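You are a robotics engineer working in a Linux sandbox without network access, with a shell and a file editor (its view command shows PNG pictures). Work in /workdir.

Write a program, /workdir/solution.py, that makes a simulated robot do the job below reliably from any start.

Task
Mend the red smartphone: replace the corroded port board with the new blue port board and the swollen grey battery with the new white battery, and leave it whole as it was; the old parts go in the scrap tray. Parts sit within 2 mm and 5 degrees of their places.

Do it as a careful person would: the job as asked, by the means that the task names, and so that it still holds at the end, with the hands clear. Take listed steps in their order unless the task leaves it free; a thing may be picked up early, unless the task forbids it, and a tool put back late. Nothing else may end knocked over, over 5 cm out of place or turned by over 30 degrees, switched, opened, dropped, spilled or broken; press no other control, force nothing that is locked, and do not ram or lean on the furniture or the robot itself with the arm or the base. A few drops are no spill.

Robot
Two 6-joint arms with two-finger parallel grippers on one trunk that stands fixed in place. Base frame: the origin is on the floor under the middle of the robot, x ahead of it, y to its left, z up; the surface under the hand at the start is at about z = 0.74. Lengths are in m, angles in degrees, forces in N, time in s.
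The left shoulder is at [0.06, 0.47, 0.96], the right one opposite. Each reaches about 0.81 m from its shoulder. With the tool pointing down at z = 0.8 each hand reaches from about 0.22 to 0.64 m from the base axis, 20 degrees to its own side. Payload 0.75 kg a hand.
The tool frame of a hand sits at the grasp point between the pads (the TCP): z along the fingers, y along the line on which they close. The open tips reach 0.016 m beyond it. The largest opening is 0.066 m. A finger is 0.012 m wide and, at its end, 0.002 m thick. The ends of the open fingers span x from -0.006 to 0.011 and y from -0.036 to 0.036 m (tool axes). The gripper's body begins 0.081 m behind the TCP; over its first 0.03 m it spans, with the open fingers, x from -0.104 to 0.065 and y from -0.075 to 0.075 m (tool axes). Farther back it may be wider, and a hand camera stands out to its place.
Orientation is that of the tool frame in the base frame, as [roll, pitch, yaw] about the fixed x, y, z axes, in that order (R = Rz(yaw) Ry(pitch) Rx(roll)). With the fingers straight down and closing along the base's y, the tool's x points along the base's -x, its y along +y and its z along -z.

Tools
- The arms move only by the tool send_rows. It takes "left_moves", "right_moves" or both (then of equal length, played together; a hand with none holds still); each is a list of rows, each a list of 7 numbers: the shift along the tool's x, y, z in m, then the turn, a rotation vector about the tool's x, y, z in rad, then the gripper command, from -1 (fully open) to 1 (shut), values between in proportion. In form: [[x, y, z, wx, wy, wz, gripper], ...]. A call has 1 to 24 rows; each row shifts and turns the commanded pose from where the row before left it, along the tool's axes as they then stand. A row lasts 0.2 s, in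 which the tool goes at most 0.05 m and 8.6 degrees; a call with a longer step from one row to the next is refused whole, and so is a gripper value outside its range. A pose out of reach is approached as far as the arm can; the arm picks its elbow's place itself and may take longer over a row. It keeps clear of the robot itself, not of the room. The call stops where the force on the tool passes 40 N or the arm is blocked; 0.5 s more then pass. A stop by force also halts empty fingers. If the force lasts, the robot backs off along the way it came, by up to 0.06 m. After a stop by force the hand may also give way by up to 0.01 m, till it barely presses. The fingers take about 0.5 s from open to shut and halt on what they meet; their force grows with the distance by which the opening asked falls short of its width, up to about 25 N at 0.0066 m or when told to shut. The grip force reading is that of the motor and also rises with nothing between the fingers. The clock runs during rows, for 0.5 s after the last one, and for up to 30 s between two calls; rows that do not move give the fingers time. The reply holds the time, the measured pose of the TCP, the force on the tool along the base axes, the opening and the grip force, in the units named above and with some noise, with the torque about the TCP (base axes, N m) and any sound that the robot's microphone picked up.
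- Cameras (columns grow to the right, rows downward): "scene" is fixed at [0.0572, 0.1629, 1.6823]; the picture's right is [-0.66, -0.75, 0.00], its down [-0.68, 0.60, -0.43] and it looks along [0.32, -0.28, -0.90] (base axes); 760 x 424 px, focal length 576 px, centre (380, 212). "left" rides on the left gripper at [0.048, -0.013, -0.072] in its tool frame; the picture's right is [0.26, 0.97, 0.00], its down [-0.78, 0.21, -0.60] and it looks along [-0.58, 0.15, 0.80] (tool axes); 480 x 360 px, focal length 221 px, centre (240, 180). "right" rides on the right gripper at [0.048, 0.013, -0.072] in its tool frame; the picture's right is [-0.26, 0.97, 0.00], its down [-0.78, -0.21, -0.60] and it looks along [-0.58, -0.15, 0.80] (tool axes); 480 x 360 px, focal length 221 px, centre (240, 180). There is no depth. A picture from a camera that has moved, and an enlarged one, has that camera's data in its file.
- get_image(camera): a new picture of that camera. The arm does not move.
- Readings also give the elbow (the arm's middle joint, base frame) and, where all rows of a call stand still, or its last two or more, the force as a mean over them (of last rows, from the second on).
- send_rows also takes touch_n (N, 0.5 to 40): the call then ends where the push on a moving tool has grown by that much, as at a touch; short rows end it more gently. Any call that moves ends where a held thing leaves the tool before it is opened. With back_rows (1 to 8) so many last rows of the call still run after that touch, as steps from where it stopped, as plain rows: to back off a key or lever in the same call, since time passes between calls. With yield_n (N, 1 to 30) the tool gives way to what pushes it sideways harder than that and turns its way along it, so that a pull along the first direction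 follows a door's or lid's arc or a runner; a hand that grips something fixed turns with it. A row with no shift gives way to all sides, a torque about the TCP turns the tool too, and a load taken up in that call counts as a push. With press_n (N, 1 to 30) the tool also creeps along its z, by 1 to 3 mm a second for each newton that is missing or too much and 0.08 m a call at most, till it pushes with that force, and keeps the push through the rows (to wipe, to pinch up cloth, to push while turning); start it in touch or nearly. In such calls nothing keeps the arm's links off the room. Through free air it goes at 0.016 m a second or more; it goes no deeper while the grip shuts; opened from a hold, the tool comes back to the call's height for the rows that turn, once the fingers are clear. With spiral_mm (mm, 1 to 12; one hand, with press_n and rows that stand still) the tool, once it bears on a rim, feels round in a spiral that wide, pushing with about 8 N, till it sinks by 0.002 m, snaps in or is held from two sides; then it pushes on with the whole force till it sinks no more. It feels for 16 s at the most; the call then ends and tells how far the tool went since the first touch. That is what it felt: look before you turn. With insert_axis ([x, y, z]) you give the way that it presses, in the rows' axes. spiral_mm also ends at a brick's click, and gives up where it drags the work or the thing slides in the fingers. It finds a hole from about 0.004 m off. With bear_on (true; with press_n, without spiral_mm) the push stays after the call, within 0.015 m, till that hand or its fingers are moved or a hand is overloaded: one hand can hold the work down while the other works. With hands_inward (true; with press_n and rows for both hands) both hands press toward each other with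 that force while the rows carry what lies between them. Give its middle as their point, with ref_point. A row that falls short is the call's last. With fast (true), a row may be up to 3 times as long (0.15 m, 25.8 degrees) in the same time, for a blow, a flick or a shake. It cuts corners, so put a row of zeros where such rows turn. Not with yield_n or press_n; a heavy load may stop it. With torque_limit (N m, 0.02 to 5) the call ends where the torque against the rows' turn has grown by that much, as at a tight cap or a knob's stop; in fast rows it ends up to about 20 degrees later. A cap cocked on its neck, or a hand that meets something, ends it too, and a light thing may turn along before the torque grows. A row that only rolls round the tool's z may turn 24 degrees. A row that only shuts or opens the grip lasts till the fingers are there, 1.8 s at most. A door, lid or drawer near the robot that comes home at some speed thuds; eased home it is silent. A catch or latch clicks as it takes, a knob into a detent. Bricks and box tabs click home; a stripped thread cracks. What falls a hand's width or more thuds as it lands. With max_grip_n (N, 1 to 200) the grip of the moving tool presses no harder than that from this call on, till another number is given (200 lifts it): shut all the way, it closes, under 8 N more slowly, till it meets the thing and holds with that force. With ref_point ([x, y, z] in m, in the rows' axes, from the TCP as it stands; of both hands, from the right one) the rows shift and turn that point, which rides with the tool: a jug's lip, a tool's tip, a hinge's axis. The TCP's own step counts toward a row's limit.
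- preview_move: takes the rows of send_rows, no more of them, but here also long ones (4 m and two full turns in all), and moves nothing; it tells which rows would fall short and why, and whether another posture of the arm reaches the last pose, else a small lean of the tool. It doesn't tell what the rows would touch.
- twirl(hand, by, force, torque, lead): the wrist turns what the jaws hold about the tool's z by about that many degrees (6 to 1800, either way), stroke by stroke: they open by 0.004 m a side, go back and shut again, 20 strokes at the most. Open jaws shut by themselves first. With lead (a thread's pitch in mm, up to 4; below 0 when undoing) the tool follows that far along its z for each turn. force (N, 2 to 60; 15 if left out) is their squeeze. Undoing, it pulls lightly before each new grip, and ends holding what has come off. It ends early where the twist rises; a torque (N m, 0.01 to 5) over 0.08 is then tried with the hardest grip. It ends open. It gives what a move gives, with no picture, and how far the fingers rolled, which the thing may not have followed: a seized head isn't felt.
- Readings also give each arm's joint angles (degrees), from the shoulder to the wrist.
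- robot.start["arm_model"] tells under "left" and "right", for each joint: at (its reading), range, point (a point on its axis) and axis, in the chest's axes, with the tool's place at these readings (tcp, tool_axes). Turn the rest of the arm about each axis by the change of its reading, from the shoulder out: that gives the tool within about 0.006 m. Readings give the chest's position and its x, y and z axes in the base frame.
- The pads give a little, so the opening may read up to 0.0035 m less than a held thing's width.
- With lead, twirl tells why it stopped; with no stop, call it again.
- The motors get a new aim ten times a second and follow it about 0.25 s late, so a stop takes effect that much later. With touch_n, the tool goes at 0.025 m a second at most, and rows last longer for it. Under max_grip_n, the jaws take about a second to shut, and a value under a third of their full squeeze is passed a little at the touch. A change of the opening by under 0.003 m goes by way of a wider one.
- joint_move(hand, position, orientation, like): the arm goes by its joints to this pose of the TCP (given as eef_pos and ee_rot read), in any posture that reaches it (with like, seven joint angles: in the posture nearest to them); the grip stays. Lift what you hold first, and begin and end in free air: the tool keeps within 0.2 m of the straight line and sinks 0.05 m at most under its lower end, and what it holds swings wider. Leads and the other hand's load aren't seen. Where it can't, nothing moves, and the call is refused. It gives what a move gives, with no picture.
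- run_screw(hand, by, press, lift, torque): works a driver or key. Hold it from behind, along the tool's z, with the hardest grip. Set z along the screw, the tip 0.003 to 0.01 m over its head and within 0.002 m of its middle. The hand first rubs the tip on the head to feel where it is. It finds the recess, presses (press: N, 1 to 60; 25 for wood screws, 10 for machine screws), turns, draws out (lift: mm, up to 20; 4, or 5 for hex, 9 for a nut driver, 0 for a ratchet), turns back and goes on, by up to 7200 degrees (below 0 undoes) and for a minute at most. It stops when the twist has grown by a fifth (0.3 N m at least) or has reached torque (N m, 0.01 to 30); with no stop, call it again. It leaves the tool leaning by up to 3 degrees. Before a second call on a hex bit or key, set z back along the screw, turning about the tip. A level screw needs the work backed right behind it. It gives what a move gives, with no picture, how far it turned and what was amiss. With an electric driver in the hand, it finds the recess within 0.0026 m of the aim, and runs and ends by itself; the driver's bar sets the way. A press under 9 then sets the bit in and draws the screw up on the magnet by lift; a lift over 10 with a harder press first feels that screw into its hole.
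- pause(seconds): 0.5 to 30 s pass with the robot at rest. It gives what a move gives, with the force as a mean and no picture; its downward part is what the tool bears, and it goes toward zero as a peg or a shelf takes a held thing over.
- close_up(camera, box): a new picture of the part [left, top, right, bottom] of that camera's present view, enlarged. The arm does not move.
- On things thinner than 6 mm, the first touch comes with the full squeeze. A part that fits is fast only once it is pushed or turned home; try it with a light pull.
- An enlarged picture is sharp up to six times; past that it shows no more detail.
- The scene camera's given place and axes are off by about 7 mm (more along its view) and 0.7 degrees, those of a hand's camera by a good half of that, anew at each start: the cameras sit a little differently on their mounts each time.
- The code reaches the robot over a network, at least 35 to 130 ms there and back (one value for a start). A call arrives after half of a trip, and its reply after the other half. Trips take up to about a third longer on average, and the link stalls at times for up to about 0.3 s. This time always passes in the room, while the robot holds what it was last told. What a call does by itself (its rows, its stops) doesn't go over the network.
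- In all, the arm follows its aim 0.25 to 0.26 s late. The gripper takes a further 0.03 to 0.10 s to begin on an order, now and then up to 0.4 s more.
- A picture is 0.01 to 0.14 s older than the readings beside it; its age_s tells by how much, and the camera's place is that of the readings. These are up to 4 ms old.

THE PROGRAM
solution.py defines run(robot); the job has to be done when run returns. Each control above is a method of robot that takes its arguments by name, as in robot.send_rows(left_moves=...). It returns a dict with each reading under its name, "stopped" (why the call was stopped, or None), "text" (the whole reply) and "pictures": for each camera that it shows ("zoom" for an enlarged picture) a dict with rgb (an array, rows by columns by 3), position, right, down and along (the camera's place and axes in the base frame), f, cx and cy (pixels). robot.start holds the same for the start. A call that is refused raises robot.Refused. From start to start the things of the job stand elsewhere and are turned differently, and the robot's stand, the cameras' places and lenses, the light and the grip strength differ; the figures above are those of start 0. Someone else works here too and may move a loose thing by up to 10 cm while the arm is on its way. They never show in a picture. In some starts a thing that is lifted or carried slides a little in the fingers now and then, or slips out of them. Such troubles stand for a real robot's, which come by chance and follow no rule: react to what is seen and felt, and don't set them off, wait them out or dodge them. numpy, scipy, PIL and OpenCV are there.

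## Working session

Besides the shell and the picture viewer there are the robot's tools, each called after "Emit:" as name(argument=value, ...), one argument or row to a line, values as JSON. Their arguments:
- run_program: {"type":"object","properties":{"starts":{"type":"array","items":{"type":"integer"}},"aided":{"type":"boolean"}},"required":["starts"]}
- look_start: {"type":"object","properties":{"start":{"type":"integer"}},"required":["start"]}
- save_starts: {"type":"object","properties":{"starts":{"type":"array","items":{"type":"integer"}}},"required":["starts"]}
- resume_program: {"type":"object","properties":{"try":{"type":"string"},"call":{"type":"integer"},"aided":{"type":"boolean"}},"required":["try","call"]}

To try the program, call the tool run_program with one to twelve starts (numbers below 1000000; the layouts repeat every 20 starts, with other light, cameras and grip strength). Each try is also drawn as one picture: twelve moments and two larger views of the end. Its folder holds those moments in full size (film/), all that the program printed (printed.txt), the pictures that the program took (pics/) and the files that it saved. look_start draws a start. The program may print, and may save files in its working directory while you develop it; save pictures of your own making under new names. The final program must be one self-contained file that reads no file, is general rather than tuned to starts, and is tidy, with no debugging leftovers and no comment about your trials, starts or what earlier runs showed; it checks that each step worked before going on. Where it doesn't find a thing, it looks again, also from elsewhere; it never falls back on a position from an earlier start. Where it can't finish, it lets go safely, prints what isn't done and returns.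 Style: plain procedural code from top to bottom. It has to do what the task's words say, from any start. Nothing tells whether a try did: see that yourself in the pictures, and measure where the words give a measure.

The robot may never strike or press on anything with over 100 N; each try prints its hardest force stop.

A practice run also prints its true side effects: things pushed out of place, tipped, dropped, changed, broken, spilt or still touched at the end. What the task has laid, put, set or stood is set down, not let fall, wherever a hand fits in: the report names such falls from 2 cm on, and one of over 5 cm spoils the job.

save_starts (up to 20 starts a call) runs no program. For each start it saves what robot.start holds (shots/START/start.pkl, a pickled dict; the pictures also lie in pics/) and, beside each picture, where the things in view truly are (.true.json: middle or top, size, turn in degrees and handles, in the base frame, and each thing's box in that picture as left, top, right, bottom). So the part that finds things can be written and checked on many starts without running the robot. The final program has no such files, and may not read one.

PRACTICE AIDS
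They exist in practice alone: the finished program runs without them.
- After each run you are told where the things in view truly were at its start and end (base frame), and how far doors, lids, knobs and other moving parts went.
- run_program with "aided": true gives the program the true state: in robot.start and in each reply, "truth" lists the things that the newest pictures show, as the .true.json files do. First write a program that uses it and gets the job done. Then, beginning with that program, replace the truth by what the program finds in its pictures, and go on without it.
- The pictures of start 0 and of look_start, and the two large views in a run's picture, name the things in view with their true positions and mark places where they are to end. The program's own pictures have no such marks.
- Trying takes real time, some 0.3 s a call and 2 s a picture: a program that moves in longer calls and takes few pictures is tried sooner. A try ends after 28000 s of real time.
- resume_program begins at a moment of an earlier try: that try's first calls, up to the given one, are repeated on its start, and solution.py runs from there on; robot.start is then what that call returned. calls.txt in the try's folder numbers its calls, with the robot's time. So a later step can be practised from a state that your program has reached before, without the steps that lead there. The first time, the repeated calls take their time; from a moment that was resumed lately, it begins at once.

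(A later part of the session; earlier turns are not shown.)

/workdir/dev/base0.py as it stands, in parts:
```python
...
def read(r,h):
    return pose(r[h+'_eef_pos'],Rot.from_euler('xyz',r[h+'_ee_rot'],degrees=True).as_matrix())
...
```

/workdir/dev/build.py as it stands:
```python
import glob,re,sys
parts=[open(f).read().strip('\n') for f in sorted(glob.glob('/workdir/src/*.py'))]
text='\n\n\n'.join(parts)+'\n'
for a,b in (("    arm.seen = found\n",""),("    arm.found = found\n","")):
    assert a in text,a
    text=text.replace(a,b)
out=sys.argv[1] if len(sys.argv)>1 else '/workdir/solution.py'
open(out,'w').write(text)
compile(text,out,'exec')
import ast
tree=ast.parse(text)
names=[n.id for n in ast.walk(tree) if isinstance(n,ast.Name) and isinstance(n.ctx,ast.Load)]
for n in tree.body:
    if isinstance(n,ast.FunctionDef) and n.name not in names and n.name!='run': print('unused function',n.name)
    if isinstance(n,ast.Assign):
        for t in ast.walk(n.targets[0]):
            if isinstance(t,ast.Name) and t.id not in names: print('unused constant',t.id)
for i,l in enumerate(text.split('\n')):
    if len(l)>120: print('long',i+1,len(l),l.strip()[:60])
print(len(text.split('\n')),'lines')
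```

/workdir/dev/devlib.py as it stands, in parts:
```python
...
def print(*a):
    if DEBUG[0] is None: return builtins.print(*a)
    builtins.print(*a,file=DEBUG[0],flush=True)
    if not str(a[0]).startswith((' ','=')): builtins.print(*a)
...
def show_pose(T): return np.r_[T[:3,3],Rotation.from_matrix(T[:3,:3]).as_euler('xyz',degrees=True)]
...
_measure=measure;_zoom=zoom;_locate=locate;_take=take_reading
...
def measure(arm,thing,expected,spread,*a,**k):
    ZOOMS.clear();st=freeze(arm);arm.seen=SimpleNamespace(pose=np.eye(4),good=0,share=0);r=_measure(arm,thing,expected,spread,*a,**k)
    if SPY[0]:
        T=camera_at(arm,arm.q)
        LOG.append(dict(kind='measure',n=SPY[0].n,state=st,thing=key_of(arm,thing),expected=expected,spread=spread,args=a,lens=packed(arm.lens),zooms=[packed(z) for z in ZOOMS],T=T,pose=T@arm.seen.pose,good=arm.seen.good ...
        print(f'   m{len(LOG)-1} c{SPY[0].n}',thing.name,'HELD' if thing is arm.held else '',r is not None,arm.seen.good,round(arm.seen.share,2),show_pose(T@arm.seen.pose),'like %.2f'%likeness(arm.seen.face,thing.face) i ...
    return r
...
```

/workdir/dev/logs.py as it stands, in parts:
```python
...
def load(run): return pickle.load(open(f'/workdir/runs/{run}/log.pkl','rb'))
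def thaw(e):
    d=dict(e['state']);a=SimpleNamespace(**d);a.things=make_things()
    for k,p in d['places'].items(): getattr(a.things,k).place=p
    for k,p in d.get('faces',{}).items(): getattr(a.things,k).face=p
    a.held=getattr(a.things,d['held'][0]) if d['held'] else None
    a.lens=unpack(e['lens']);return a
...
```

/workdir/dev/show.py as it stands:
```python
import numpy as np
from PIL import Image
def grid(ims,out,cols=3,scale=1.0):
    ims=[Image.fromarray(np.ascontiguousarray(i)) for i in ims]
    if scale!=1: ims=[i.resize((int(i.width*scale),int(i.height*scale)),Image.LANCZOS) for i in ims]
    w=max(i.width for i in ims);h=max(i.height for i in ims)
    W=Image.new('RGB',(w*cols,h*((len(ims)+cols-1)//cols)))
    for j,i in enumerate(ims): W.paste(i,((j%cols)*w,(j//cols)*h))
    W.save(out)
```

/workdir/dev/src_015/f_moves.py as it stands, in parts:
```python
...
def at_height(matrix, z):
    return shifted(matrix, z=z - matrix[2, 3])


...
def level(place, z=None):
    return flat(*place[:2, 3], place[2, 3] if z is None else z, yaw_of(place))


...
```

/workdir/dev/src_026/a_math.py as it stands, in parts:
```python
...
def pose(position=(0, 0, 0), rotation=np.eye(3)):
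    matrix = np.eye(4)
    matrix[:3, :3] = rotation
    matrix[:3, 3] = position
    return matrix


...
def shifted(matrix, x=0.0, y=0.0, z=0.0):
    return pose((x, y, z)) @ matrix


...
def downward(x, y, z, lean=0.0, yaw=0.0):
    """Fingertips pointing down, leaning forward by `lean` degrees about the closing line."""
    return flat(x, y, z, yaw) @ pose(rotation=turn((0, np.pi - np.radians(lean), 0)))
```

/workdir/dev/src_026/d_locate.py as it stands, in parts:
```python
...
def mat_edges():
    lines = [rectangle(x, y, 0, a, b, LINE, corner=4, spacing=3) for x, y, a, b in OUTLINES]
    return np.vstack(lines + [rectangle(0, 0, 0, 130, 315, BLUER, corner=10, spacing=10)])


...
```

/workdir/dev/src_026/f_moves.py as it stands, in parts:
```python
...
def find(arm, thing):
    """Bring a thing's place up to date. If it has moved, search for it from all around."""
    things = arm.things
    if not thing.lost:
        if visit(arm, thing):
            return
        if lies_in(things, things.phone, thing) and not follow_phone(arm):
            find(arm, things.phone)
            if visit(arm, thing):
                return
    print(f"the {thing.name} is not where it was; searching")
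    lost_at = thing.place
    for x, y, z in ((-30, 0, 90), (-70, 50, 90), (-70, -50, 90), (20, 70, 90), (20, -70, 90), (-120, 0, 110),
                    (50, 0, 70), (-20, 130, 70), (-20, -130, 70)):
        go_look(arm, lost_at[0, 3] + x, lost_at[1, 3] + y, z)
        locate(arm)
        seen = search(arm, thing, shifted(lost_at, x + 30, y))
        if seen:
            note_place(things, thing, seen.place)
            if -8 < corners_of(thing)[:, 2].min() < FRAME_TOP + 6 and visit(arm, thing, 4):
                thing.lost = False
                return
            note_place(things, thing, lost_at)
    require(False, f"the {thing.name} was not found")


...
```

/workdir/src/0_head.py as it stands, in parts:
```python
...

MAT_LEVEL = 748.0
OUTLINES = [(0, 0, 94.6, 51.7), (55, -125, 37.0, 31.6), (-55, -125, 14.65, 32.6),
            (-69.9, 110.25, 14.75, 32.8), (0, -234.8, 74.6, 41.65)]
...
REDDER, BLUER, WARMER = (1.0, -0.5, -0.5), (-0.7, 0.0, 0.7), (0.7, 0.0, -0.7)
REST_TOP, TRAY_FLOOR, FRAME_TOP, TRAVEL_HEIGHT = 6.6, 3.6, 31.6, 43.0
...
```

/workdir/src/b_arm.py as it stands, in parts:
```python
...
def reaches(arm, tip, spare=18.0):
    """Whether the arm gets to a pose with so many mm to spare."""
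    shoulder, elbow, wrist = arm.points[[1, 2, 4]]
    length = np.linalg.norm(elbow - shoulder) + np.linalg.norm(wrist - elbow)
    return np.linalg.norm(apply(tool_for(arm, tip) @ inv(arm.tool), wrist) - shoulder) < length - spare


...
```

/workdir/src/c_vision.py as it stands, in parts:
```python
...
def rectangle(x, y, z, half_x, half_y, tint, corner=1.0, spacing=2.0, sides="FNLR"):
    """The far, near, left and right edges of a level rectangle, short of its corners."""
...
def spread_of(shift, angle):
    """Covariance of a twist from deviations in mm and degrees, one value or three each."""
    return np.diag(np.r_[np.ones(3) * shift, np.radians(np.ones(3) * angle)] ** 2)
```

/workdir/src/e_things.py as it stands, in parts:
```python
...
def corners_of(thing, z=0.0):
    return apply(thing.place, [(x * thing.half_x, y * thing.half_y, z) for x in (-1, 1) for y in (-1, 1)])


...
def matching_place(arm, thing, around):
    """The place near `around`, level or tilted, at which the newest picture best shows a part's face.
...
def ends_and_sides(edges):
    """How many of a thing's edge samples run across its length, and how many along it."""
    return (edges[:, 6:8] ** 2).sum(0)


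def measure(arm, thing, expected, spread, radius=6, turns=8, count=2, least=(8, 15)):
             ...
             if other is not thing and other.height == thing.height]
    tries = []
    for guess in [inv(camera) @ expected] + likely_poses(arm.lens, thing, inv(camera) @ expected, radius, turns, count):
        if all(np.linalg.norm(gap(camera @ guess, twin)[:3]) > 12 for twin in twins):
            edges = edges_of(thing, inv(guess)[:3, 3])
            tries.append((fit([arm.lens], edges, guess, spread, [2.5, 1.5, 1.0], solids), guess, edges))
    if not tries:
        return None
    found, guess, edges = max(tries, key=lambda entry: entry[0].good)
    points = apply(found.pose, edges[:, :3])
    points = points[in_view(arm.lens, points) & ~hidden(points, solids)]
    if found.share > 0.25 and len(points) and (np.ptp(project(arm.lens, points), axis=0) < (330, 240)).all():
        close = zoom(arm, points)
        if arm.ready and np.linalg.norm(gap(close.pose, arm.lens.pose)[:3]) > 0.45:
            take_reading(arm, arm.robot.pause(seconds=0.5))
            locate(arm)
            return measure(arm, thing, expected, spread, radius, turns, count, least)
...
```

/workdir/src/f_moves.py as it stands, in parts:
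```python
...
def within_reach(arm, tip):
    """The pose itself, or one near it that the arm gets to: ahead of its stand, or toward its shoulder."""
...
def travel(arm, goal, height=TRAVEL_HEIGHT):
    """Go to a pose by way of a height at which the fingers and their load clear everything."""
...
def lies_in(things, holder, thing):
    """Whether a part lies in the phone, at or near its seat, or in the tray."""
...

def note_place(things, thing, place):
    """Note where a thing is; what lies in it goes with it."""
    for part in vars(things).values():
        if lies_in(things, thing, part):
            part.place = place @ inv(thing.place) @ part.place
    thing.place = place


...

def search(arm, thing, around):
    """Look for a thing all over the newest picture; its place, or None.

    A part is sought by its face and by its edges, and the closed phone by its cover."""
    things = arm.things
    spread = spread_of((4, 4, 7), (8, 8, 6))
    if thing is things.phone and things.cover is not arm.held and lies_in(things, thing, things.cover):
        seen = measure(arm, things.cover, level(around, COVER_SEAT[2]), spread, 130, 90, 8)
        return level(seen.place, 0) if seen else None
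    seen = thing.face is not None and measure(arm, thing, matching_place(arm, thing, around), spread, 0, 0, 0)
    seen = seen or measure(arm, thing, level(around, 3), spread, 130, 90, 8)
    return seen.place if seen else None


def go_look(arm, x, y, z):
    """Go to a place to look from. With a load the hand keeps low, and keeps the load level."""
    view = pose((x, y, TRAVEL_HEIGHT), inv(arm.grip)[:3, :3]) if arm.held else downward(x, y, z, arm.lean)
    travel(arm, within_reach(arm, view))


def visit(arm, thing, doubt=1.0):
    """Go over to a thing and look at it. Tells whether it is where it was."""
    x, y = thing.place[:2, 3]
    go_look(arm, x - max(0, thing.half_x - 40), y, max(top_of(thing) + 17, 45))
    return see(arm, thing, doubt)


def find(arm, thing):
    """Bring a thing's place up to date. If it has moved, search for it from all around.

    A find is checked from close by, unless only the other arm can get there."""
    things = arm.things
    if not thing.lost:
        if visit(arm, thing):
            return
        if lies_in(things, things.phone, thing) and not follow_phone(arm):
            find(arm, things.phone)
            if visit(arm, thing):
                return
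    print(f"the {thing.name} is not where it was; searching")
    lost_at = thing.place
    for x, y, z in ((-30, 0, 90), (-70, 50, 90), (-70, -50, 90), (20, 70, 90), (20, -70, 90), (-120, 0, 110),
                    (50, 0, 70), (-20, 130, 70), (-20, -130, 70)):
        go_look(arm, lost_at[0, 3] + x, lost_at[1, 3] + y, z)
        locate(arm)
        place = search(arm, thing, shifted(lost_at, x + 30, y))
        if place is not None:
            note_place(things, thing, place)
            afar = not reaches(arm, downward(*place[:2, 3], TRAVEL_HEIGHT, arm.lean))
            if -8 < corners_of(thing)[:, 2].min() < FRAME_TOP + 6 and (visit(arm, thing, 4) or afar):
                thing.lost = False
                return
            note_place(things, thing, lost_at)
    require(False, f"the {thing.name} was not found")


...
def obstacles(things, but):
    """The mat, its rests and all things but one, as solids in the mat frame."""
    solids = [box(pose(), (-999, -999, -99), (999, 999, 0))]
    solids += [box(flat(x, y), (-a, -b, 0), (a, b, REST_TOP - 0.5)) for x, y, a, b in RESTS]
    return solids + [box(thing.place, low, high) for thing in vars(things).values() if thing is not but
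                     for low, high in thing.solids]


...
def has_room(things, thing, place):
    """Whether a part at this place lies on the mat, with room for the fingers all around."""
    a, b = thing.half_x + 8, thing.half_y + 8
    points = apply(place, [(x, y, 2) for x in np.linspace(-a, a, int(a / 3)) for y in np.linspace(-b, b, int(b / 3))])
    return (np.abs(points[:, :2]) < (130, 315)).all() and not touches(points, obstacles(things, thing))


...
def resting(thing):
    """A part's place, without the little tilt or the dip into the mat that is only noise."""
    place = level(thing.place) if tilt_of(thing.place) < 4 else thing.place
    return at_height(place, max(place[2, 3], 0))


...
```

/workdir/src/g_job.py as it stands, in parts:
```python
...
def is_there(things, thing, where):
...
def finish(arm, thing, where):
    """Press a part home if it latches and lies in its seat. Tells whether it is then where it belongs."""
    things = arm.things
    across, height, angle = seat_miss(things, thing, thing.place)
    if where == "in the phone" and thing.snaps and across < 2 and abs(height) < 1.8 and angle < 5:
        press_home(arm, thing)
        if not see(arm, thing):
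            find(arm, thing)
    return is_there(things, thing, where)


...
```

Emit:
run_program(
  starts=[87,90,63,64,66,72],
)

```text
start 87: the program ran to its end; ended at 1220 s after 712 calls; force stops 0; side effects: none; picture: runs/029_start87/film.png
truly, at the start (base frame, m): new blue port board middle [0.408, -0.125, 0.756], turned -90.0 degrees; new white battery middle [0.518, -0.125, 0.757], turned -90.0 degrees; red back cover middle [0.463, 0.0, 0.776], turned -90.0 degrees; scrap tray top [0.498, 0.215, 0.752], turned -90.0 degrees; clamped phone middle [0.463, 0.0, 0.764], turned -90.0 degrees; blue work board middle [0.463, 0.0, 0.747], turned -90.0 degrees; scrap tray middle [0.498, 0.215, 0.757], turned -90.0 degrees
truly, at the end (base frame, m): new white battery middle [0.518, -0.124, 0.757], turned -89.0 degrees; black speaker bar middle [0.395, 0.101, 0.757], turned -90.0 degrees; red back cover middle [0.461, -0.237, 0.753], turned -90.0 degrees; corroded port board middle [0.431, 0.254, 0.749], turned -90.0 degrees; swollen grey battery middle [0.513, 0.215, 0.754], turned -90.0 degrees; scrap tray top [0.498, 0.215, 0.752], turned -90.0 degrees; scrap tray middle [0.498, 0.215, 0.757], turned -90.0 degrees; clamped phone middle [0.463, 0.0, 0.764], turned -90.0 degrees; blue work board middle [0.463, 0.0, 0.747], turned -90.0 degrees
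 down beside the speaker bar
TEST DROP speaker bar [-69.0, 101.0, 41.0]
trouble with the speaker bar: test drop
the speaker bar is not where it was; searching
TEST FOOL scrap tray [-37.0, 90.0] 22
TEST DROP corroded port board [-22.0, 254.0, 41.0]
trouble with the corroded port board: test drop
the corroded port board is not where it was; searching
trouble with the corroded port board: the corroded port board was not found
the corroded port board is not where it was; searching
trouble with the corroded port board: the corroded port board was not found
the corroded port board is not where it was; searching
trouble with the corroded port board: the corroded port board was not found
the corroded port board is not where it was; searching
trouble with the corroded port board: the corroded port board was not found
the corroded port board is not where it was; searching
trouble with the corroded port board: the corroded port board was not found
the corroded port board is not where it was; searching
trouble with the corroded port board: the corroded port board was not found
the corroded port board is not where it was; searching
trouble with the corroded port board: the corroded port board was not found
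the corroded port board is not where it was; searching
trouble with the corroded port board: the corroded port board was not found
the corroded port board is not where it was; searching
trouble with the corroded port board: the corroded port board was not found
the corroded port board is not where it was; searching
trouble with the corroded port board: the corroded port board was not found
the corroded port board is not where it was; searching
trouble with the corroded port board: the corroded port board was not found
the corroded port board is not where it was; searching
trouble with the corroded port board: the corroded port board was not found
the corroded port board is not where it was; searching
trouble with the corroded port board: the corroded port board was not found
the corroded port board is not where it was; searching
trouble with the corroded port board: the corroded port board was not found
the corroded port board is not where it was; searching
trouble with the corroded port board: the corroded port board was not found
not done: the corroded port board is not in the tray
not done: the new port board is not in the phone
not done: the speaker bar is not in the phone
not done: the new battery is not in the phone
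not done: the back cover is not in the phone

start 90: the program ran to its end; ended at 675 s after 676 calls; force stops 0; side effects: none; picture: runs/029_start90/film.png
truly, at the start (base frame, m): new blue port board middle [0.308, -0.225, 0.756], turned -90.0 degrees; new white battery middle [0.418, -0.225, 0.757], turned -90.0 degrees; red back cover middle [0.363, -0.1, 0.776], turned -90.0 degrees; scrap tray top [0.398, 0.115, 0.752], turned -90.0 degrees; clamped phone middle [0.363, -0.1, 0.764], turned -90.0 degrees; scrap tray middle [0.398, 0.115, 0.757], turned -90.0 degrees; blue work board middle [0.363, -0.1, 0.747], turned -90.0 degrees; repair leaflet middle [0.656, -0.081, 0.873], turned -79.0 degrees
truly, at the end (base frame, m): new white battery middle [0.357, -0.101, 0.775], turned -89.0 degrees; red back cover middle [0.363, -0.101, 0.776], turned -89.0 degrees; corroded port board middle [0.367, 0.114, 0.753], turned -90.0 degrees; swollen grey battery middle [0.411, 0.114, 0.754], turned -90.0 degrees; scrap tray top [0.398, 0.115, 0.752], turned -90.0 degrees; clamped phone middle [0.363, -0.101, 0.764], turned -89.0 degrees; scrap tray middle [0.398, 0.115, 0.757], turned -90.0 degrees; blue work board middle [0.363, -0.1, 0.747], turned -90.0 degrees
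TEST DROP back cover [3.0, -72.0, 40.0]
trouble with the back cover: test drop
the back cover is not where it was; searching
TEST DROP swollen battery [6.0, 90.0, 42.0]
trouble with the swollen battery: test drop
the swollen battery is not where it was; searching
TEST DROP swollen battery [10.0, 134.0, 39.0]
trouble with the swollen battery: test drop
the swollen battery is not where it was; searching
TEST DROP speaker bar [-50.0, 2.0, 40.0]
trouble with the speaker bar: test drop
the speaker bar is not where it was; searching
TEST FOOL new port board [55.0, 58.0] -6
TEST FOOL phone [17.0, -60.0] 3
trouble with the new port board: no hand gets to the new port board
the phone is not where it was; searching
the new port board is not where it was; searching
TEST DROP new port board [-52.0, -10.0, 44.0]
trouble with the new port board: test drop
the new port board is not where it was; searching
TEST DROP speaker bar [-54.0, 57.0, 41.0]
trouble with the speaker bar: test drop
the speaker bar is not where it was; searching
TEST FOOL new battery [-70.0, -7.0] 1
the new battery is not where it was; searching
the phone is mended and the old parts are in the scrap tray

start 63: the program ran to its end; ended at 661 s after 664 calls; force stops 0; side effects: none; picture: runs/029_start63/film.png
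truly, at the start (base frame, m): new blue port board middle [0.308, -0.125, 0.756], turned -90.0 degrees; new white battery middle [0.418, -0.125, 0.757], turned -90.0 degrees; red back cover middle [0.363, 0.0, 0.776], turned -90.0 degrees; scrap tray top [0.398, 0.215, 0.752], turned -90.0 degrees; scrap tray middle [0.398, 0.215, 0.757], turned -90.0 degrees; clamped phone middle [0.363, 0.0, 0.764], turned -90.0 degrees; blue work board middle [0.363, 0.0, 0.747], turned -90.0 degrees; repair leaflet middle [0.657, -0.024, 0.873], turned -93.0 degrees
truly, at the end (base frame, m): new blue port board middle [0.316, 0.0, 0.774], turned -90.0 degrees; black speaker bar middle [0.316, 0.0, 0.778], turned -90.0 degrees; red back cover middle [0.363, 0.0, 0.776], turned -90.0 degrees; corroded port board middle [0.381, 0.202, 0.753], turned -91.0 degrees; swollen grey battery middle [0.424, 0.205, 0.754], turned -91.0 degrees; scrap tray top [0.409, 0.202, 0.752], turned -91.0 degrees; scrap tray middle [0.409, 0.202, 0.757], turned -91.0 degrees; clamped phone middle [0.363, 0.0, 0.764], turned -90.0 degrees; blue work board middle [0.363, 0.0, 0.747], turned -90.0 degrees
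TEST FOOL scrap tray [55.0, 19.0] 6
TEST DROP swollen battery [16.0, 56.0, 42.0]
trouble with the swollen battery: test drop
the swollen battery is not where it was; searching
TEST DROP swollen battery [52.0, 186.0, 44.0]
trouble with the swollen battery: test drop
the swollen battery is not where it was; searching
trouble with the swollen battery: the fingers did not get down beside the swollen battery
trouble with the swollen battery: the swollen battery is no longer where it was
the scrap tray is not where it was; searching
TEST FOOL scrap tray [93.0, 16.0] 11
TEST DROP corroded port board [21.0, 86.0, 42.0]
trouble with the corroded port board: test drop
the corroded port board is not where it was; searching
TEST DROP corroded port board [69.0, 146.0, 43.0]
trouble with the corroded port board: test drop
the corroded port board is not where it was; searching
the scrap tray is not where it was; searching
TEST FOOL speaker bar [-72.0, 62.0] 18
the speaker bar is not where it was; searching
TEST FOOL new battery [-65.0, 23.0] -7
the new battery is not where it was; searching
the phone is mended and the old parts are in the scrap tray

start 64: the program ran to its end; ended at 818 s after 810 calls; force stops 0; side effects: none; picture: runs/029_start64/film.png
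truly, at the start (base frame, m): new blue port board middle [0.308, -0.175, 0.756], turned -90.0 degrees; new white battery middle [0.418, -0.175, 0.757], turned -90.0 degrees; red back cover middle [0.363, -0.05, 0.776], turned -90.0 degrees; scrap tray top [0.398, 0.165, 0.752], turned -90.0 degrees; clamped phone middle [0.363, -0.05, 0.764], turned -90.0 degrees; scrap tray middle [0.398, 0.165, 0.757], turned -90.0 degrees; blue work board middle [0.363, -0.05, 0.747], turned -90.0 degrees
truly, at the end (base frame, m): red back cover middle [0.363, -0.051, 0.776], turned -90.0 degrees; corroded port board middle [0.37, 0.163, 0.753], turned -90.0 degrees; swollen grey battery middle [0.405, 0.259, 0.75], turned -90.0 degrees; scrap tray top [0.402, 0.163, 0.752], turned -90.0 degrees; scrap tray middle [0.402, 0.163, 0.757], turned -90.0 degrees; clamped phone middle [0.363, -0.051, 0.764], turned -90.0 degrees; blue work board middle [0.363, -0.05, 0.747], turned -90.0 degrees
TEST FOOL scrap tray [23.0, 96.0] -7
TEST DROP swollen battery [29.0, 226.0, 42.0]
trouble with the swollen battery: test drop
the swollen battery is not where it was; searching
trouble with the swollen battery: stopped in row 10 (left hand): the held thing left the tool; the commanded pose is now the measured one
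the swollen battery is not where it was; searching
TEST DROP speaker bar [-54.0, 37.0, 41.0]
trouble with the speaker bar: test drop
the speaker bar is not where it was; searching
trouble with the speaker bar: the fingers did not get down beside the speaker bar
TEST FOOL scrap tray [33.0, 58.0] -7
the scrap tray is not where it was; searching
TEST FOOL new port board [21.0, -44.0] 0
the new port board is not where it was; searching
TEST FOOL new battery [22.0, 59.0] 3
the new battery is not where it was; searching
TEST DROP new battery [18.0, -48.0, 42.0]
trouble with the new battery: test drop
the new battery is not where it was; searching
TEST FOOL back cover [77.0, -2.0] -15
TEST FOOL phone [-28.0, -57.0] 23
the back cover is not where it was; searching
TEST DROP back cover [-14.0, -147.0, 44.0]
trouble with the back cover: test drop
the back cover is not where it was; searching
the back cover hangs low in the fingers; taking it anew
the phone is not where it was; searching
trouble with the back cover: the phone was not found
the phone is not where it was; searching
the phone is mended and the old parts are in the scrap tray

start 66: the program ran to its end; ended at 697 s after 682 calls; force stops 0; side effects: none; picture: runs/029_start66/film.png
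truly, at the start (base frame, m): new blue port board middle [0.308, -0.225, 0.756], turned -90.0 degrees; new white battery middle [0.418, -0.225, 0.757], turned -90.0 degrees; red back cover middle [0.363, -0.1, 0.776], turned -90.0 degrees; scrap tray top [0.398, 0.115, 0.752], turned -90.0 degrees; scrap tray middle [0.398, 0.115, 0.757], turned -90.0 degrees; clamped phone middle [0.363, -0.1, 0.764], turned -90.0 degrees; blue work board middle [0.363, -0.1, 0.747], turned -90.0 degrees; repair leaflet middle [0.644, -0.183, 0.873], turned -94.0 degrees
truly, at the end (base frame, m): red back cover middle [0.363, -0.1, 0.776], turned -90.0 degrees; corroded port board middle [0.386, 0.13, 0.753], turned -101.0 degrees; swollen grey battery middle [0.43, 0.123, 0.754], turned -101.0 degrees; scrap tray top [0.416, 0.125, 0.752], turned -101.0 degrees; clamped phone middle [0.363, -0.1, 0.764], turned -90.0 degrees; scrap tray middle [0.416, 0.125, 0.757], turned -101.0 degrees; blue work board middle [0.363, -0.1, 0.747], turned -90.0 degrees; repair leaflet middle [0.644, -0.183, 0.873], turned -94.0 degrees
TEST FOOL phone [-40.0, 0.0] 23
the phone is not where it was; searching
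TEST FOOL scrap tray [57.0, -59.0] -8
TEST DROP swollen battery [15.0, 118.0, 41.0]
trouble with the swollen battery: test drop
the swollen battery is not where it was; searching
trouble with the swollen battery: the fingers did not get down beside the swollen battery
the scrap tray is not where it was; searching
TEST FOOL scrap tray [10.0, -86.0] -11
TEST FOOL phone [-46.0, 9.0] -16
the phone is not where it was; searching
TEST DROP corroded port board [-23.0, 90.0, 43.0]
trouble with the corroded port board: test drop
the corroded port board is not where it was; searching
the scrap tray is not where it was; searching
TEST DROP speaker bar [-56.0, 47.0, 43.0]
trouble with the speaker bar: test drop
the speaker bar is not where it was; searching
TEST FOOL new battery [74.0, -56.0] 25
the new battery is not where it was; searching
TEST FOOL back cover [23.0, -62.0] -8
the back cover is not where it was; searching
TEST DROP back cover [0.0, -8.0, 43.0]
trouble with the back cover: test drop
the back cover is not where it was; searching
the phone is mended and the old parts are in the scrap tray

start 72: the program ran to its end; ended at 1095 s after 903 calls; force stops 0; side effects: none; picture: runs/029_start72/film.png
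truly, at the start (base frame, m): new blue port board middle [0.358, -0.175, 0.756], turned -90.0 degrees; new white battery middle [0.468, -0.175, 0.757], turned -90.0 degrees; red back cover middle [0.413, -0.05, 0.776], turned -90.0 degrees; scrap tray top [0.448, 0.165, 0.752], turned -90.0 degrees; scrap tray middle [0.448, 0.165, 0.757], turned -90.0 degrees; clamped phone middle [0.413, -0.05, 0.764], turned -90.0 degrees; blue work board middle [0.413, -0.05, 0.747], turned -90.0 degrees; repair leaflet middle [0.667, -0.014, 0.873], turned -90.0 degrees
truly, at the end (base frame, m): new blue port board middle [0.358, -0.175, 0.756], turned -90.0 degrees; new white battery middle [0.468, -0.175, 0.757], turned -90.0 degrees; black speaker bar middle [0.365, -0.05, 0.778], turned -90.0 degrees; red back cover middle [0.413, -0.284, 0.753], turned -90.0 degrees; corroded port board middle [0.366, -0.05, 0.774], turned -90.0 degrees; swollen grey battery middle [0.483, 0.335, 0.742], turned -87.0 degrees; scrap tray top [0.448, 0.165, 0.752], turned -90.0 degrees; scrap tray middle [0.448, 0.165, 0.757], turned -90.0 degrees; clamped phone middle [0.413, -0.05, 0.764], turned -90.0 degrees; blue work board middle [0.413, -0.05, 0.747], turned -90.0 degrees
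tery: test drop
the swollen battery is not where it was; searching
the scrap tray is not where it was; searching
trouble with the swollen battery: the scrap tray was not found
the scrap tray is not where it was; searching
trouble with the swollen battery: stopped in row 5 (left hand): the held thing left the tool; the commanded pose is now the measured one
the swollen battery is not where it was; searching
trouble with the swollen battery: the swollen battery was not found
the swollen battery is not where it was; searching
trouble with the swollen battery: the swollen battery was not found
the swollen battery is not where it was; searching
trouble with the swollen battery: the swollen battery was not found
the swollen battery is not where it was; searching
/workdir/src/d_locate.py:49: RuntimeWarning: overflow encountered in square
  nearness = np.pad(np.exp(-(distance / 4) ** 2), 1)
trouble with the swollen battery: the fingers did not close squarely on the swollen battery
the swollen battery is not where it was; searching
trouble with the swollen battery: the fingers did not close squarely on the swollen battery
the swollen battery is not where it was; searching
trouble with the swollen battery: the fingers did not close squarely on the swollen battery
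the swollen battery is not where it was; searching
trouble with the swollen battery: the fingers did not close squarely on the swollen battery
the swollen battery is not where it was; searching
trouble with the swollen battery: the fingers did not close squarely on the swollen battery
trouble with the swollen battery: the fingers did not close squarely on the swollen battery
the swollen battery is not where it was; searching
trouble with the swollen battery: the fingers did not close squarely on the swollen battery
the swollen battery is not where it was; searching
trouble with the swollen battery: the fingers did not close squarely on the swollen battery
the swollen battery is not where it was; searching
trouble with the swollen battery: the fingers did not close squarely on the swollen battery
trouble with the swollen battery: the fingers did not close squarely on the swollen battery
not done: the swollen battery is not in the tray
not done: the speaker bar is not aside
not done: the corroded port board is not in the tray
not done: the new port board is not in the phone
not done: the speaker bar is not in the phone
not done: the new battery is not in the phone
not done: the back cover is not in the phone
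```

```bash
cd /workdir; grep -n -A24 "TEST DROP corroded" runs/029_start87/debug.txt | cut -c1-150 | head -40; echo =====; grep -n -A45 "FOOL scrap" runs/029_start72/debug.txt | cut -c1-150 | head -75; grep -n -B7 "close squarely" runs/029_start72/debug.txt | cut -c1-150| head -20
```

```text
103:TEST DROP corroded port board [-22.0, 254.0, 41.0]
104-trouble with the corroded port board: test drop
105-== c253 corroded port board in the tray
106-the corroded port board is not where it was; searching
107-   l91 c255 left True 32 1.0 jump [ 2.01 -0.66 -0.33] tip [-50.82 252.76  88.7 ]
108-   m92 c255 corroded port board  False 27 0.2 [ 92.36 204.07  36.39   9.26 -36.55  14.63] 
109-   m93 c256 corroded port board  False 31 0.31 [-31.33 253.42   1.91  -0.49   1.86   0.15] 
110-   m95 c258 corroded port board  False 24 0.16 [ 90.73 288.33  31.72  -7.61 -32.78  -5.28] 
111-   m96 c258 corroded port board  False 21 0.16 [-30.77 273.05   3.97   5.77  -7.26  84.97] 
112-   m98 c260 corroded port board  False 22 0.14 [ 90.18 191.6   30.89  -1.96 -22.13   5.08] 
113-   m100 c264 corroded port board  False 25 0.27 [-36.77 246.61   9.05   2.69   5.5    2.18] 
114-   m101 c264 corroded port board  False 25 0.27 [-36.77 246.61   9.05   2.69   5.5    2.18] 
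115-   l102 c266 left False 10 1.0 jump [0. 0. 0.] tip [ -0.34 325.72  92.81]
116-   m103 c266 corroded port board  False 11 0.11 [ 92.96 283.16  47.95  33.49 -52.8   -2.75] 
117-   m104 c266 corroded port board  False 12 0.16 [ 25.32 244.25   2.56   0.79   2.41 -83.66] 
118-   m106 c268 corroded port board  False 13 0.09 [111.33 170.73  27.87 -16.59 -36.18  -6.4 ] 
119-   m108 c272 corroded port board  False 29 0.28 [-31.54 253.63   2.26   5.97  -0.57   0.94] 
120-   m109 c272 corroded port board  False 29 0.28 [-31.54 253.63   2.26   5.97  -0.57   0.94] 
121-   l110 c274 left True 70 0.83 jump [ 1.6 -0.3 -0.1] tip [-138.74  255.47  111.63]
122-   m111 c274 corroded port board  False 15 0.11 [-148.04  140.84   26.53   29.2   -10.54    6.36] 
123-   m113 c278 corroded port board  False 25 0.32 [-33.18 252.35   3.54   1.25   2.04   1.24] 
124-   m114 c278 corroded port board  False 25 0.32 [-33.18 252.35   3.54   1.25   2.04   1.24] 
125-   l115 c280 left False 15 1.0 jump [0. 0. 0.] tip [ 26.68 255.44  68.77]
126-   m116 c280 corroded port board  False 19 0.16 [ 97.85 222.58  44.37  35.12 -52.86   1.42] 
127-   m117 c280 corroded port board  False 19 0.15 [  4.96 276.34   6.34  -2.14  -3.76 -72.26] 
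=====
34:TEST FOOL scrap tray [55.0, 83.0] 3
35-== c64 swollen battery in the tray
36-   l34 c68 left True 310 0.86 jump [ 8.24  0.97 -5.41] tip [-70.59  44.4  163.78]
37-   l35 c70 left True 202 1.0 jump [ 2.33 -0.75 -0.18] tip [-87.38 119.25 129.7 ]
38-   l36 c72 left True 88 0.91 jump [-2.39  1.08 -0.17] tip [-32.29 152.2  109.76]
39-   l38 c79 left True 74 0.62 jump [ 0.2  -1.8   2.21] tip [-4.46 -1.69 48.87]
40-   m39 c80 phone  True 146 0.99 [ 0.37  0.43 -0.19 -0.08  0.04 -0.04] 
41-   m40 c81 swollen battery  True 105 0.92 [-5.22  0.4  24.82  0.18  0.09  0.13] 
42-  hold c81 left lean 24 open 61 way (0, 0.0) True [0.   0.   1.75]
43-   l41 c84 left False 56 0.54 jump [0. 0. 0.] tip [-5.16 -0.15 37.19]
44-   m42 c85 phone  True 134 1.0 [ 0.36  0.33  0.   -0.15 -0.01 -0.04] 
45-   m43 c86 swollen battery  True 106 0.93 [-5.03  0.26 24.99  0.11  0.    0.15] like 0.88
46-   m45 c95 swollen battery HELD True 85 0.88 [-5.09  0.53 38.95 -0.13 -0.06 -0.27] 
47-  picked c95 [-0.28 -0.22  1.77] 48.9
48-TEST DROP swollen battery [37.0, 153.0, 42.0]
49-trouble with the swollen battery: test drop
50-== c101 swollen battery in the tray
51-the swollen battery is not where it was; searching
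52-   l46 c103 left True 50 1.0 jump [ 1.48 -0.46 -0.16] tip [  7.92 150.54  90.87]
53-   m48 c107 swollen battery  True 100 0.88 [ 39.39 152.11  16.8    0.02  -0.06   0.22] like 0.92
54-   m49 c107 swollen battery  True 100 0.88 [ 39.39 152.11  16.8    0.02  -0.06   0.22] like 0.92
55-   m51 c110 swollen battery  True 100 0.88 [ 39.11 152.08  17.14   0.03  -0.11   0.25] like 0.94
56-  hold c110 left lean 16 open 61 way (0, 0.0) True [0.   0.   1.09]
57-   m53 c114 swollen battery  True 100 0.88 [ 39.18 152.13  17.12  -0.03  -0.16   0.14] like 0.89
58-   m55 c122 swollen battery HELD True 84 0.86 [ 38.92 153.03  31.43   0.27   0.07   0.74] 
59-  picked c122 [-0.16 -0.26  0.57] 49.1
60-   l56 c125 left False 0 0.0 jump [0. 0. 0.] tip [ 76.64 299.07  43.29]
61-   m57 c125 scrap tray  False 0 0.0 [ 89.52 297.66   0.     0.     0.     2.88] 
62-the scrap tray is not where it was; searching
63-   l58 c127 left False 0 0.0 jump [0. 0. 0.] tip [ 60.41 296.31  43.53]
64-   m59 c128 scrap tray  False 41 0.36 [193.74 310.96   3.     2.08  -0.59 -89.63] 
65-   l60 c130 left False 0 0.0 jump [0. 0. 0.] tip [ 20.95 346.85  44.3 ]
66-   m61 c130 scrap tray  False 15 0.14 [ 49.53 346.67   4.86  -1.56  -1.93   0.99] 
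67-   l62 c132 left False 10 1.0 jump [0. 0. 0.] tip [ 16.98 248.02  41.89]
68-   m63 c133 scrap tray  False 40 0.43 [159.43 300.08   3.24  -0.22  -0.72 -88.58] 
69-   l64 c135 left False 0 0.0 jump [0. 0. 0.] tip [109.11 368.72  43.13]
70-   m65 c135 scrap tray  False 0 0.0 [139.52 367.66   3.    -0.     0.     2.88] 
71-   l66 c137 left False 10 1.0 jump [0. 0. 0.] tip [108.07 226.45  42.28]
72-   m67 c137 scrap tray  False 5 0.13 [ 81.75 216.64   4.94   0.22   0.99  70.19] 
73-   l68 c139 left False 0 0.0 jump [0. 0. 0.] tip [-28.89 296.43  45.01]
74-   m69 c140 scrap tray  False 41 1.0 [ 33.45 213.57   2.71   0.11   2.6   -0.01] 
75-   l70 c142 left False 0 0.0 jump [0. 0. 0.] tip [125.76 304.98  42.67]
76-   m71 c142 scrap tray  False 22 0.23 [255.2  324.3    3.39  -0.34   0.48  -0.5 ] 
77-   l72 c144 left False 0 0.0 jump [0. 0. 0.] tip [ 70.03 428.74  43.93]
78-   m73 c144 scrap tray  False 0 0.0 [ 99.52 427.66   3.     0.     0.     2.88] 
79-   l74 c146 left False 15 1.0 jump [0. 0. 0.] tip [ 66.75 167.01  42.11]
248-   l234 c399 left False 0 0.0 jump [0. 0. 0.] tip [ 67.55 383.92  44.58]
249-   m235 c400 swollen battery  True 100 0.88 [ 70.44 386.3   -9.12   0.18  -0.22   3.18] like 0.89
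250-  hold c400 left lean 0 open 66.0 way (90, 0) False [0.  0.  0.5]
251-   l236 c403 left False 0 0.0 jump [0. 0. 0.] tip [ 69.76 386.34  41.51]
252-   l237 c405 left False 0 0.0 jump [0. 0. 0.] tip [ 71.34 385.8    9.97]
253-   m238 c406 swollen battery  True 67 0.8 [ 72.7  384.39  -8.92  -0.39  -0.16   3.13] like 0.65
254-  bear c413 -1.5
255:trouble with the swollen battery: the fingers did not close squarely on the swollen battery
--
292-   l273 c469 left False 0 0.0 jump [0. 0. 0.] tip [ 64.27 391.51  44.16]
293-   m274 c470 swollen battery  True 99 0.87 [ 70.91 385.97  -8.93  -0.02  -0.11   3.17] like 0.89
294-  hold c470 left lean 0 open 66.0 way (-90, 0) False [0.  0.  0.5]
295-   l275 c473 left False 61 0.15 jump [0. 0. 0.] tip [ 71.48 386.23  42.89]
296-   l276 c475 left False 22 0.12 jump [0. 0. 0.] tip [ 72.25 385.56  11.09]
297-   m277 c476 swollen battery  True 102 0.89 [ 72.71 387.53  -8.71   0.37   0.03   3.16] like 0.75
298-  bear c481 -1.5
299:trouble with the swollen battery: the fingers did not close squarely on the swollen battery
--
336-   l312 c537 left False 0 0.0 jump [0. 0. 0.] tip [ 64.93 391.11  43.76]
337-   m313 c538 swollen battery  True 101 0.89 [ 70.85 385.93  -8.88   0.01  -0.03   3.17] like 0.88
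```

```bash
cd /workdir; grep -l "tray is not where" runs/*/printed.txt | tr '\n' ' '; cd dev; python3 logs.py 029_start87:93,114 029_start72:59r,63r
```

```text
runs/026_start63/printed.txt runs/026_start64/printed.txt runs/026_start66/printed.txt runs/026_start79/printed.txt runs/026_start81/printed.txt runs/027_start72/printed.txt runs/027_start79/printed.txt runs/027_start89/printed.txt runs/028_start63/printed.txt runs/028_start79/printed.txt runs/028_start81/printed.txt runs/028_start87/printed.txt runs/028_start89/printed.txt runs/029_start63/printed.txt runs/029_start64/printed.txt runs/029_start66/printed.txt runs/029_start72/printed.txt 
```

View /workdir/pics/a.png

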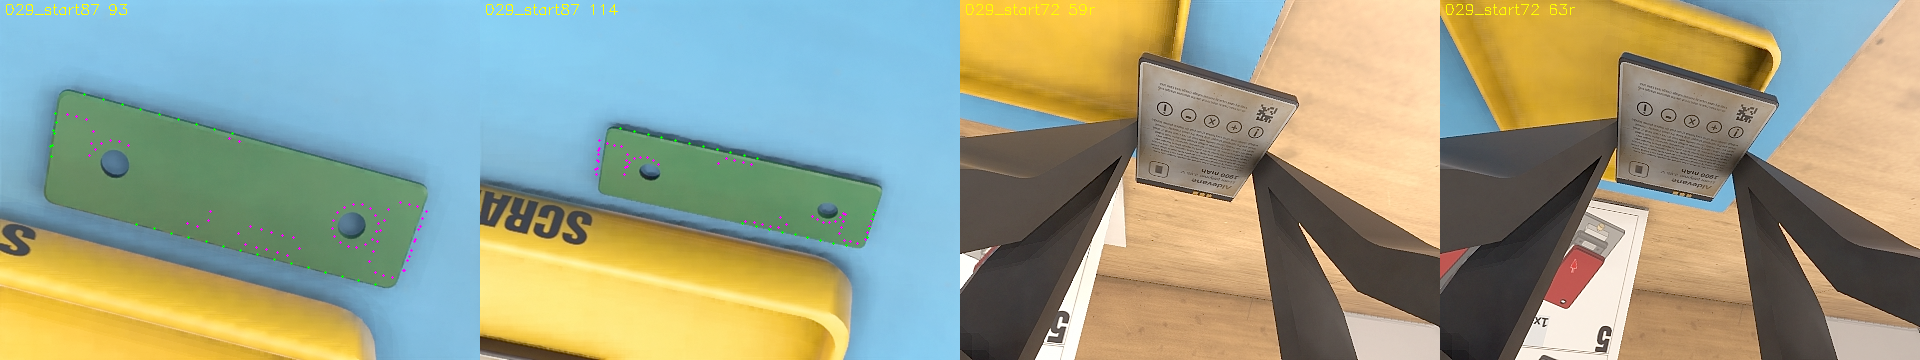

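```bash
cd /workdir; cp -r src dev/src_029; python3 - <<'E'
def sub(p,a,b):
    s=open(p).read();assert s.count(a)==1,(p,a,s.count(a));open(p,'w').write(s.replace(a,b))
sub('src/0_head.py','''MAT_LEVEL = 748.0
''','''MAT_LEVEL, MAT_HALF, TABLE_TOP = 748.0, (130.0, 315.0), -8.0
''')
sub('src/d_locate.py','rectangle(0, 0, 0, 130, 315, BLUER','rectangle(0, 0, 0, *MAT_HALF, BLUER')
sub('src/d_locate.py','np.exp(-(distance / 4) ** 2)','np.exp(-np.minimum(distance / 4, 9) ** 2)')
sub('src/e_things.py','key=lambda entry: entry[0].good)','key=lambda entry: entry[0].good * entry[0].share)')
p='src/f_moves.py'
sub(p,'''    """Go to a place to look from. With a load the hand keeps low, and keeps the load level."""
    view = pose((x, y, TRAVEL_HEIGHT), inv(arm.grip)[:3, :3]) if arm.held else downward(x, y, z, arm.lean)
    travel(arm, within_reach(arm, view))
''','''    """Go to a place to look from. A load is kept level, low and over the mat."""
    if arm.held:
        limit = np.subtract(MAT_HALF, 35)
        view = pose((*np.clip((x, y), -limit, limit), TRAVEL_HEIGHT), inv(arm.grip)[:3, :3])
    else:
        view = downward(x, y, z, arm.lean)
    travel(arm, within_reach(arm, view))
''')
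sub(p,'''            if -8 < corners_of(thing)[:, 2].min() < FRAME_TOP + 6 and (visit(arm, thing, 4) or afar):
''','''            lowest = corners_of(thing)[:, 2].min()
            if floor_under(place) - 8 < lowest < FRAME_TOP + 6 and (visit(arm, thing, 4) or afar):
''')
sub(p,'''def note_place(things, thing, place):''','''def floor_under(place):
    return 0.0 if (np.abs(place[:2, 3]) < MAT_HALF).all() else TABLE_TOP


def note_place(things, thing, place):''')
sub(p,'''    """The mat, its rests and all things but one, as solids in the mat frame."""
    solids = [box(pose(), (-999, -999, -99), (999, 999, 0))]
''','''    """The table, the mat, its rests and all things but one, as solids in the mat frame."""
    solids = [box(pose(), (-a, -b, -99), (a, b, top)) for a, b, top in ((999, 999, TABLE_TOP), (*MAT_HALF, 0))]
''')
sub(p,"(np.abs(points[:, :2]) < (130, 315)).all()","(np.abs(points[:, :2]) < MAT_HALF).all()")
sub(p,"    return at_height(place, max(place[2, 3], 0))\n","    return at_height(place, max(place[2, 3], floor_under(place)))\n")
sub(p,"or the dip into the mat that","or the dip into the floor that")
sub('src/g_job.py','''    """Press a part home if it latches and lies in its seat. Tells whether it is then where it belongs."""
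    things = arm.things
''','''    """Press a latching part home in its seat, or make sure of the tray around an old part.

    Tells whether the part is then where it belongs."""
    things = arm.things
''')
sub('src/g_job.py','''            find(arm, thing)
    return is_there(things, thing, where)
''','''            find(arm, thing)
    if where == "in the tray" and lies_in(things, things.tray, thing):
        place = thing.place
        find(arm, things.tray)
        thing.place = place
    return is_there(things, thing, where)
''')
E
python3 dev/build.py /tmp/sol.py; cd dev; python3 - <<'E'
from logs import *
L=load('029_start72')
for i in range(57,120):
    e=L[i]
    if e['kind']=='measure' and e['thing']=='tray':
        a=thaw(e);devlib.zoom=lambda *x,**k:a.lens
        r=devlib._measure(a,a.things.tray,e['expected'],e['spread'],*e['args']);S=getattr(a,'seen',None)
        print(i,e['T'][:2,3].round(),'was',e['good'],round(e['share'],2),e['pose'][:2,3].round(),'now',r is not None,S and (S.good,round(float(S.share),2),show_pose(S.place).round()))
E
```

```text
1495 lines
57 [ 14. 289.] was 0 0.0 [ 90. 298.] now False (0, 0.0, array([ 90., 298.,   0.,   0.,   0.,   3.]))
59 [ -2. 287.] was 41 0.36 [194. 311.] now False (30, 1.0, array([ 31., 216.,   3.,   0.,  -1.,   0.]))
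61 [-42. 337.] was 15 0.14 [ 50. 347.] now False (15, 0.14, array([ 50., 347.,   5.,  -2.,  -2.,   1.]))
63 [-45. 239.] was 40 0.43 [159. 300.] now False (41, 0.45, array([159., 300.,   3.,  -0.,  -1., -88.]))
65 [ 47. 359.] was 0 0.0 [140. 368.] now False (0, 0.0, array([140., 368.,   3.,  -0.,   0.,   3.]))
67 [ 46. 217.] was 5 0.13 [ 82. 217.] now False (5, 0.13, array([ 82., 217.,   5.,   0.,   1.,  70.]))
69 [-91. 287.] was 41 1.0 [ 33. 214.] now False (40, 1.0, array([ 33., 213.,   2.,   1.,   3.,   0.]))
71 [ 64. 295.] was 22 0.23 [255. 324.] now False (22, 0.23, array([255., 324.,   3.,  -0.,   0.,  -1.]))
73 [  8. 419.] was 0 0.0 [100. 428.] now False (0, 0.0, array([100., 428.,   3.,   0.,   0.,   3.]))
75 [  5. 158.] was 18 0.49 [ 59. 204.] now False (23, 0.77, array([ 32., 212.,   3.,  -1.,  -0.,  -1.]))
86 [ 14. 289.] was 0 0.0 [ 90. 298.] now False (0, 0.0, array([ 90., 298.,   0.,   0.,   0.,   3.]))
88 [ -2. 287.] was 38 0.35 [189. 311.] now False (29, 1.0, array([ 31., 216.,   3.,   0.,  -1.,  -0.]))
```

```bash
cd /workdir/dev; python3 - <<'E'
from logs import *
L=load('029_start72')
for i in (59,69,75,88):
    e=L[i];a=thaw(e);devlib.zoom=lambda *x,**k:a.lens
    r=devlib._measure(a,a.things.tray,e['expected'],e['spread'],*e['args']);S=a.seen
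    print(i,ends_and_sides(S.edges),ends_and_sides(S.tried))
E
```

```text
59 [21.  9.] [21.  9.]
69 [39.  1.] [39.  1.]
75 [12. 11.] [12. 18.]
88 [21.  8.] [21.  8.]
```

```bash
cd /workdir; python3 - <<'E'
def sub(p,a,b):
    s=open(p).read();assert s.count(a)==1,(p,a,s.count(a));open(p,'w').write(s.replace(a,b))
p='src/f_moves.py';s=open(p).read()
old=s[s.index('def search(arm, thing, around):'):s.index('def go_look')]
sub(p,old,'''def search(arm, thing, around):
    """Look for a thing all over the newest picture; the fit with its `place`, or None.

    A part is sought by its face and by its edges, and the closed phone by its cover.
    Past a load, a glimpse has to do."""
    things = arm.things
    spread = spread_of((4, 4, 7), (8, 8, 6))
    if thing is things.phone and things.cover is not arm.held and lies_in(things, thing, things.cover):
        seen = measure(arm, things.cover, level(around, COVER_SEAT[2]), spread, 130, 90, 8)
        if seen:
            seen.place = level(seen.place, 0)
        return seen
    seen = thing.face is not None and measure(arm, thing, matching_place(arm, thing, around), spread, 0, 0, 0)
    return seen or measure(arm, thing, level(around, 3), spread, 130, 90, 8, (6, 6) if arm.held else (8, 15))


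''')
s=open(p).read()
old=s[s.index('        place = search(arm, thing, shifted(lost_at'):s.index('                thing.lost = False')]
sub(p,old,'''        seen = search(arm, thing, shifted(lost_at, x + 30, y))
        if seen:
            note_place(things, thing, seen.place)
            lies = floor_under(thing.place) - 8 < corners_of(thing)[:, 2].min() < FRAME_TOP + 6
            afar = not arm.held and not reaches(arm, downward(*thing.place[:2, 3], TRAVEL_HEIGHT, arm.lean))
            if lies and (visit(arm, thing, 4) or afar and seen.share > 0.75):
''')
sub(p,"A find is checked from close by, unless only the other arm can get there.","A find is checked from close by, unless it is clear and only the other arm can get there.")
E
python3 dev/build.py /tmp/sol.py; echo 0.3 > dev/drop.txt; echo 0.4 > dev/fool.txt
```

```text
1497 lines
```

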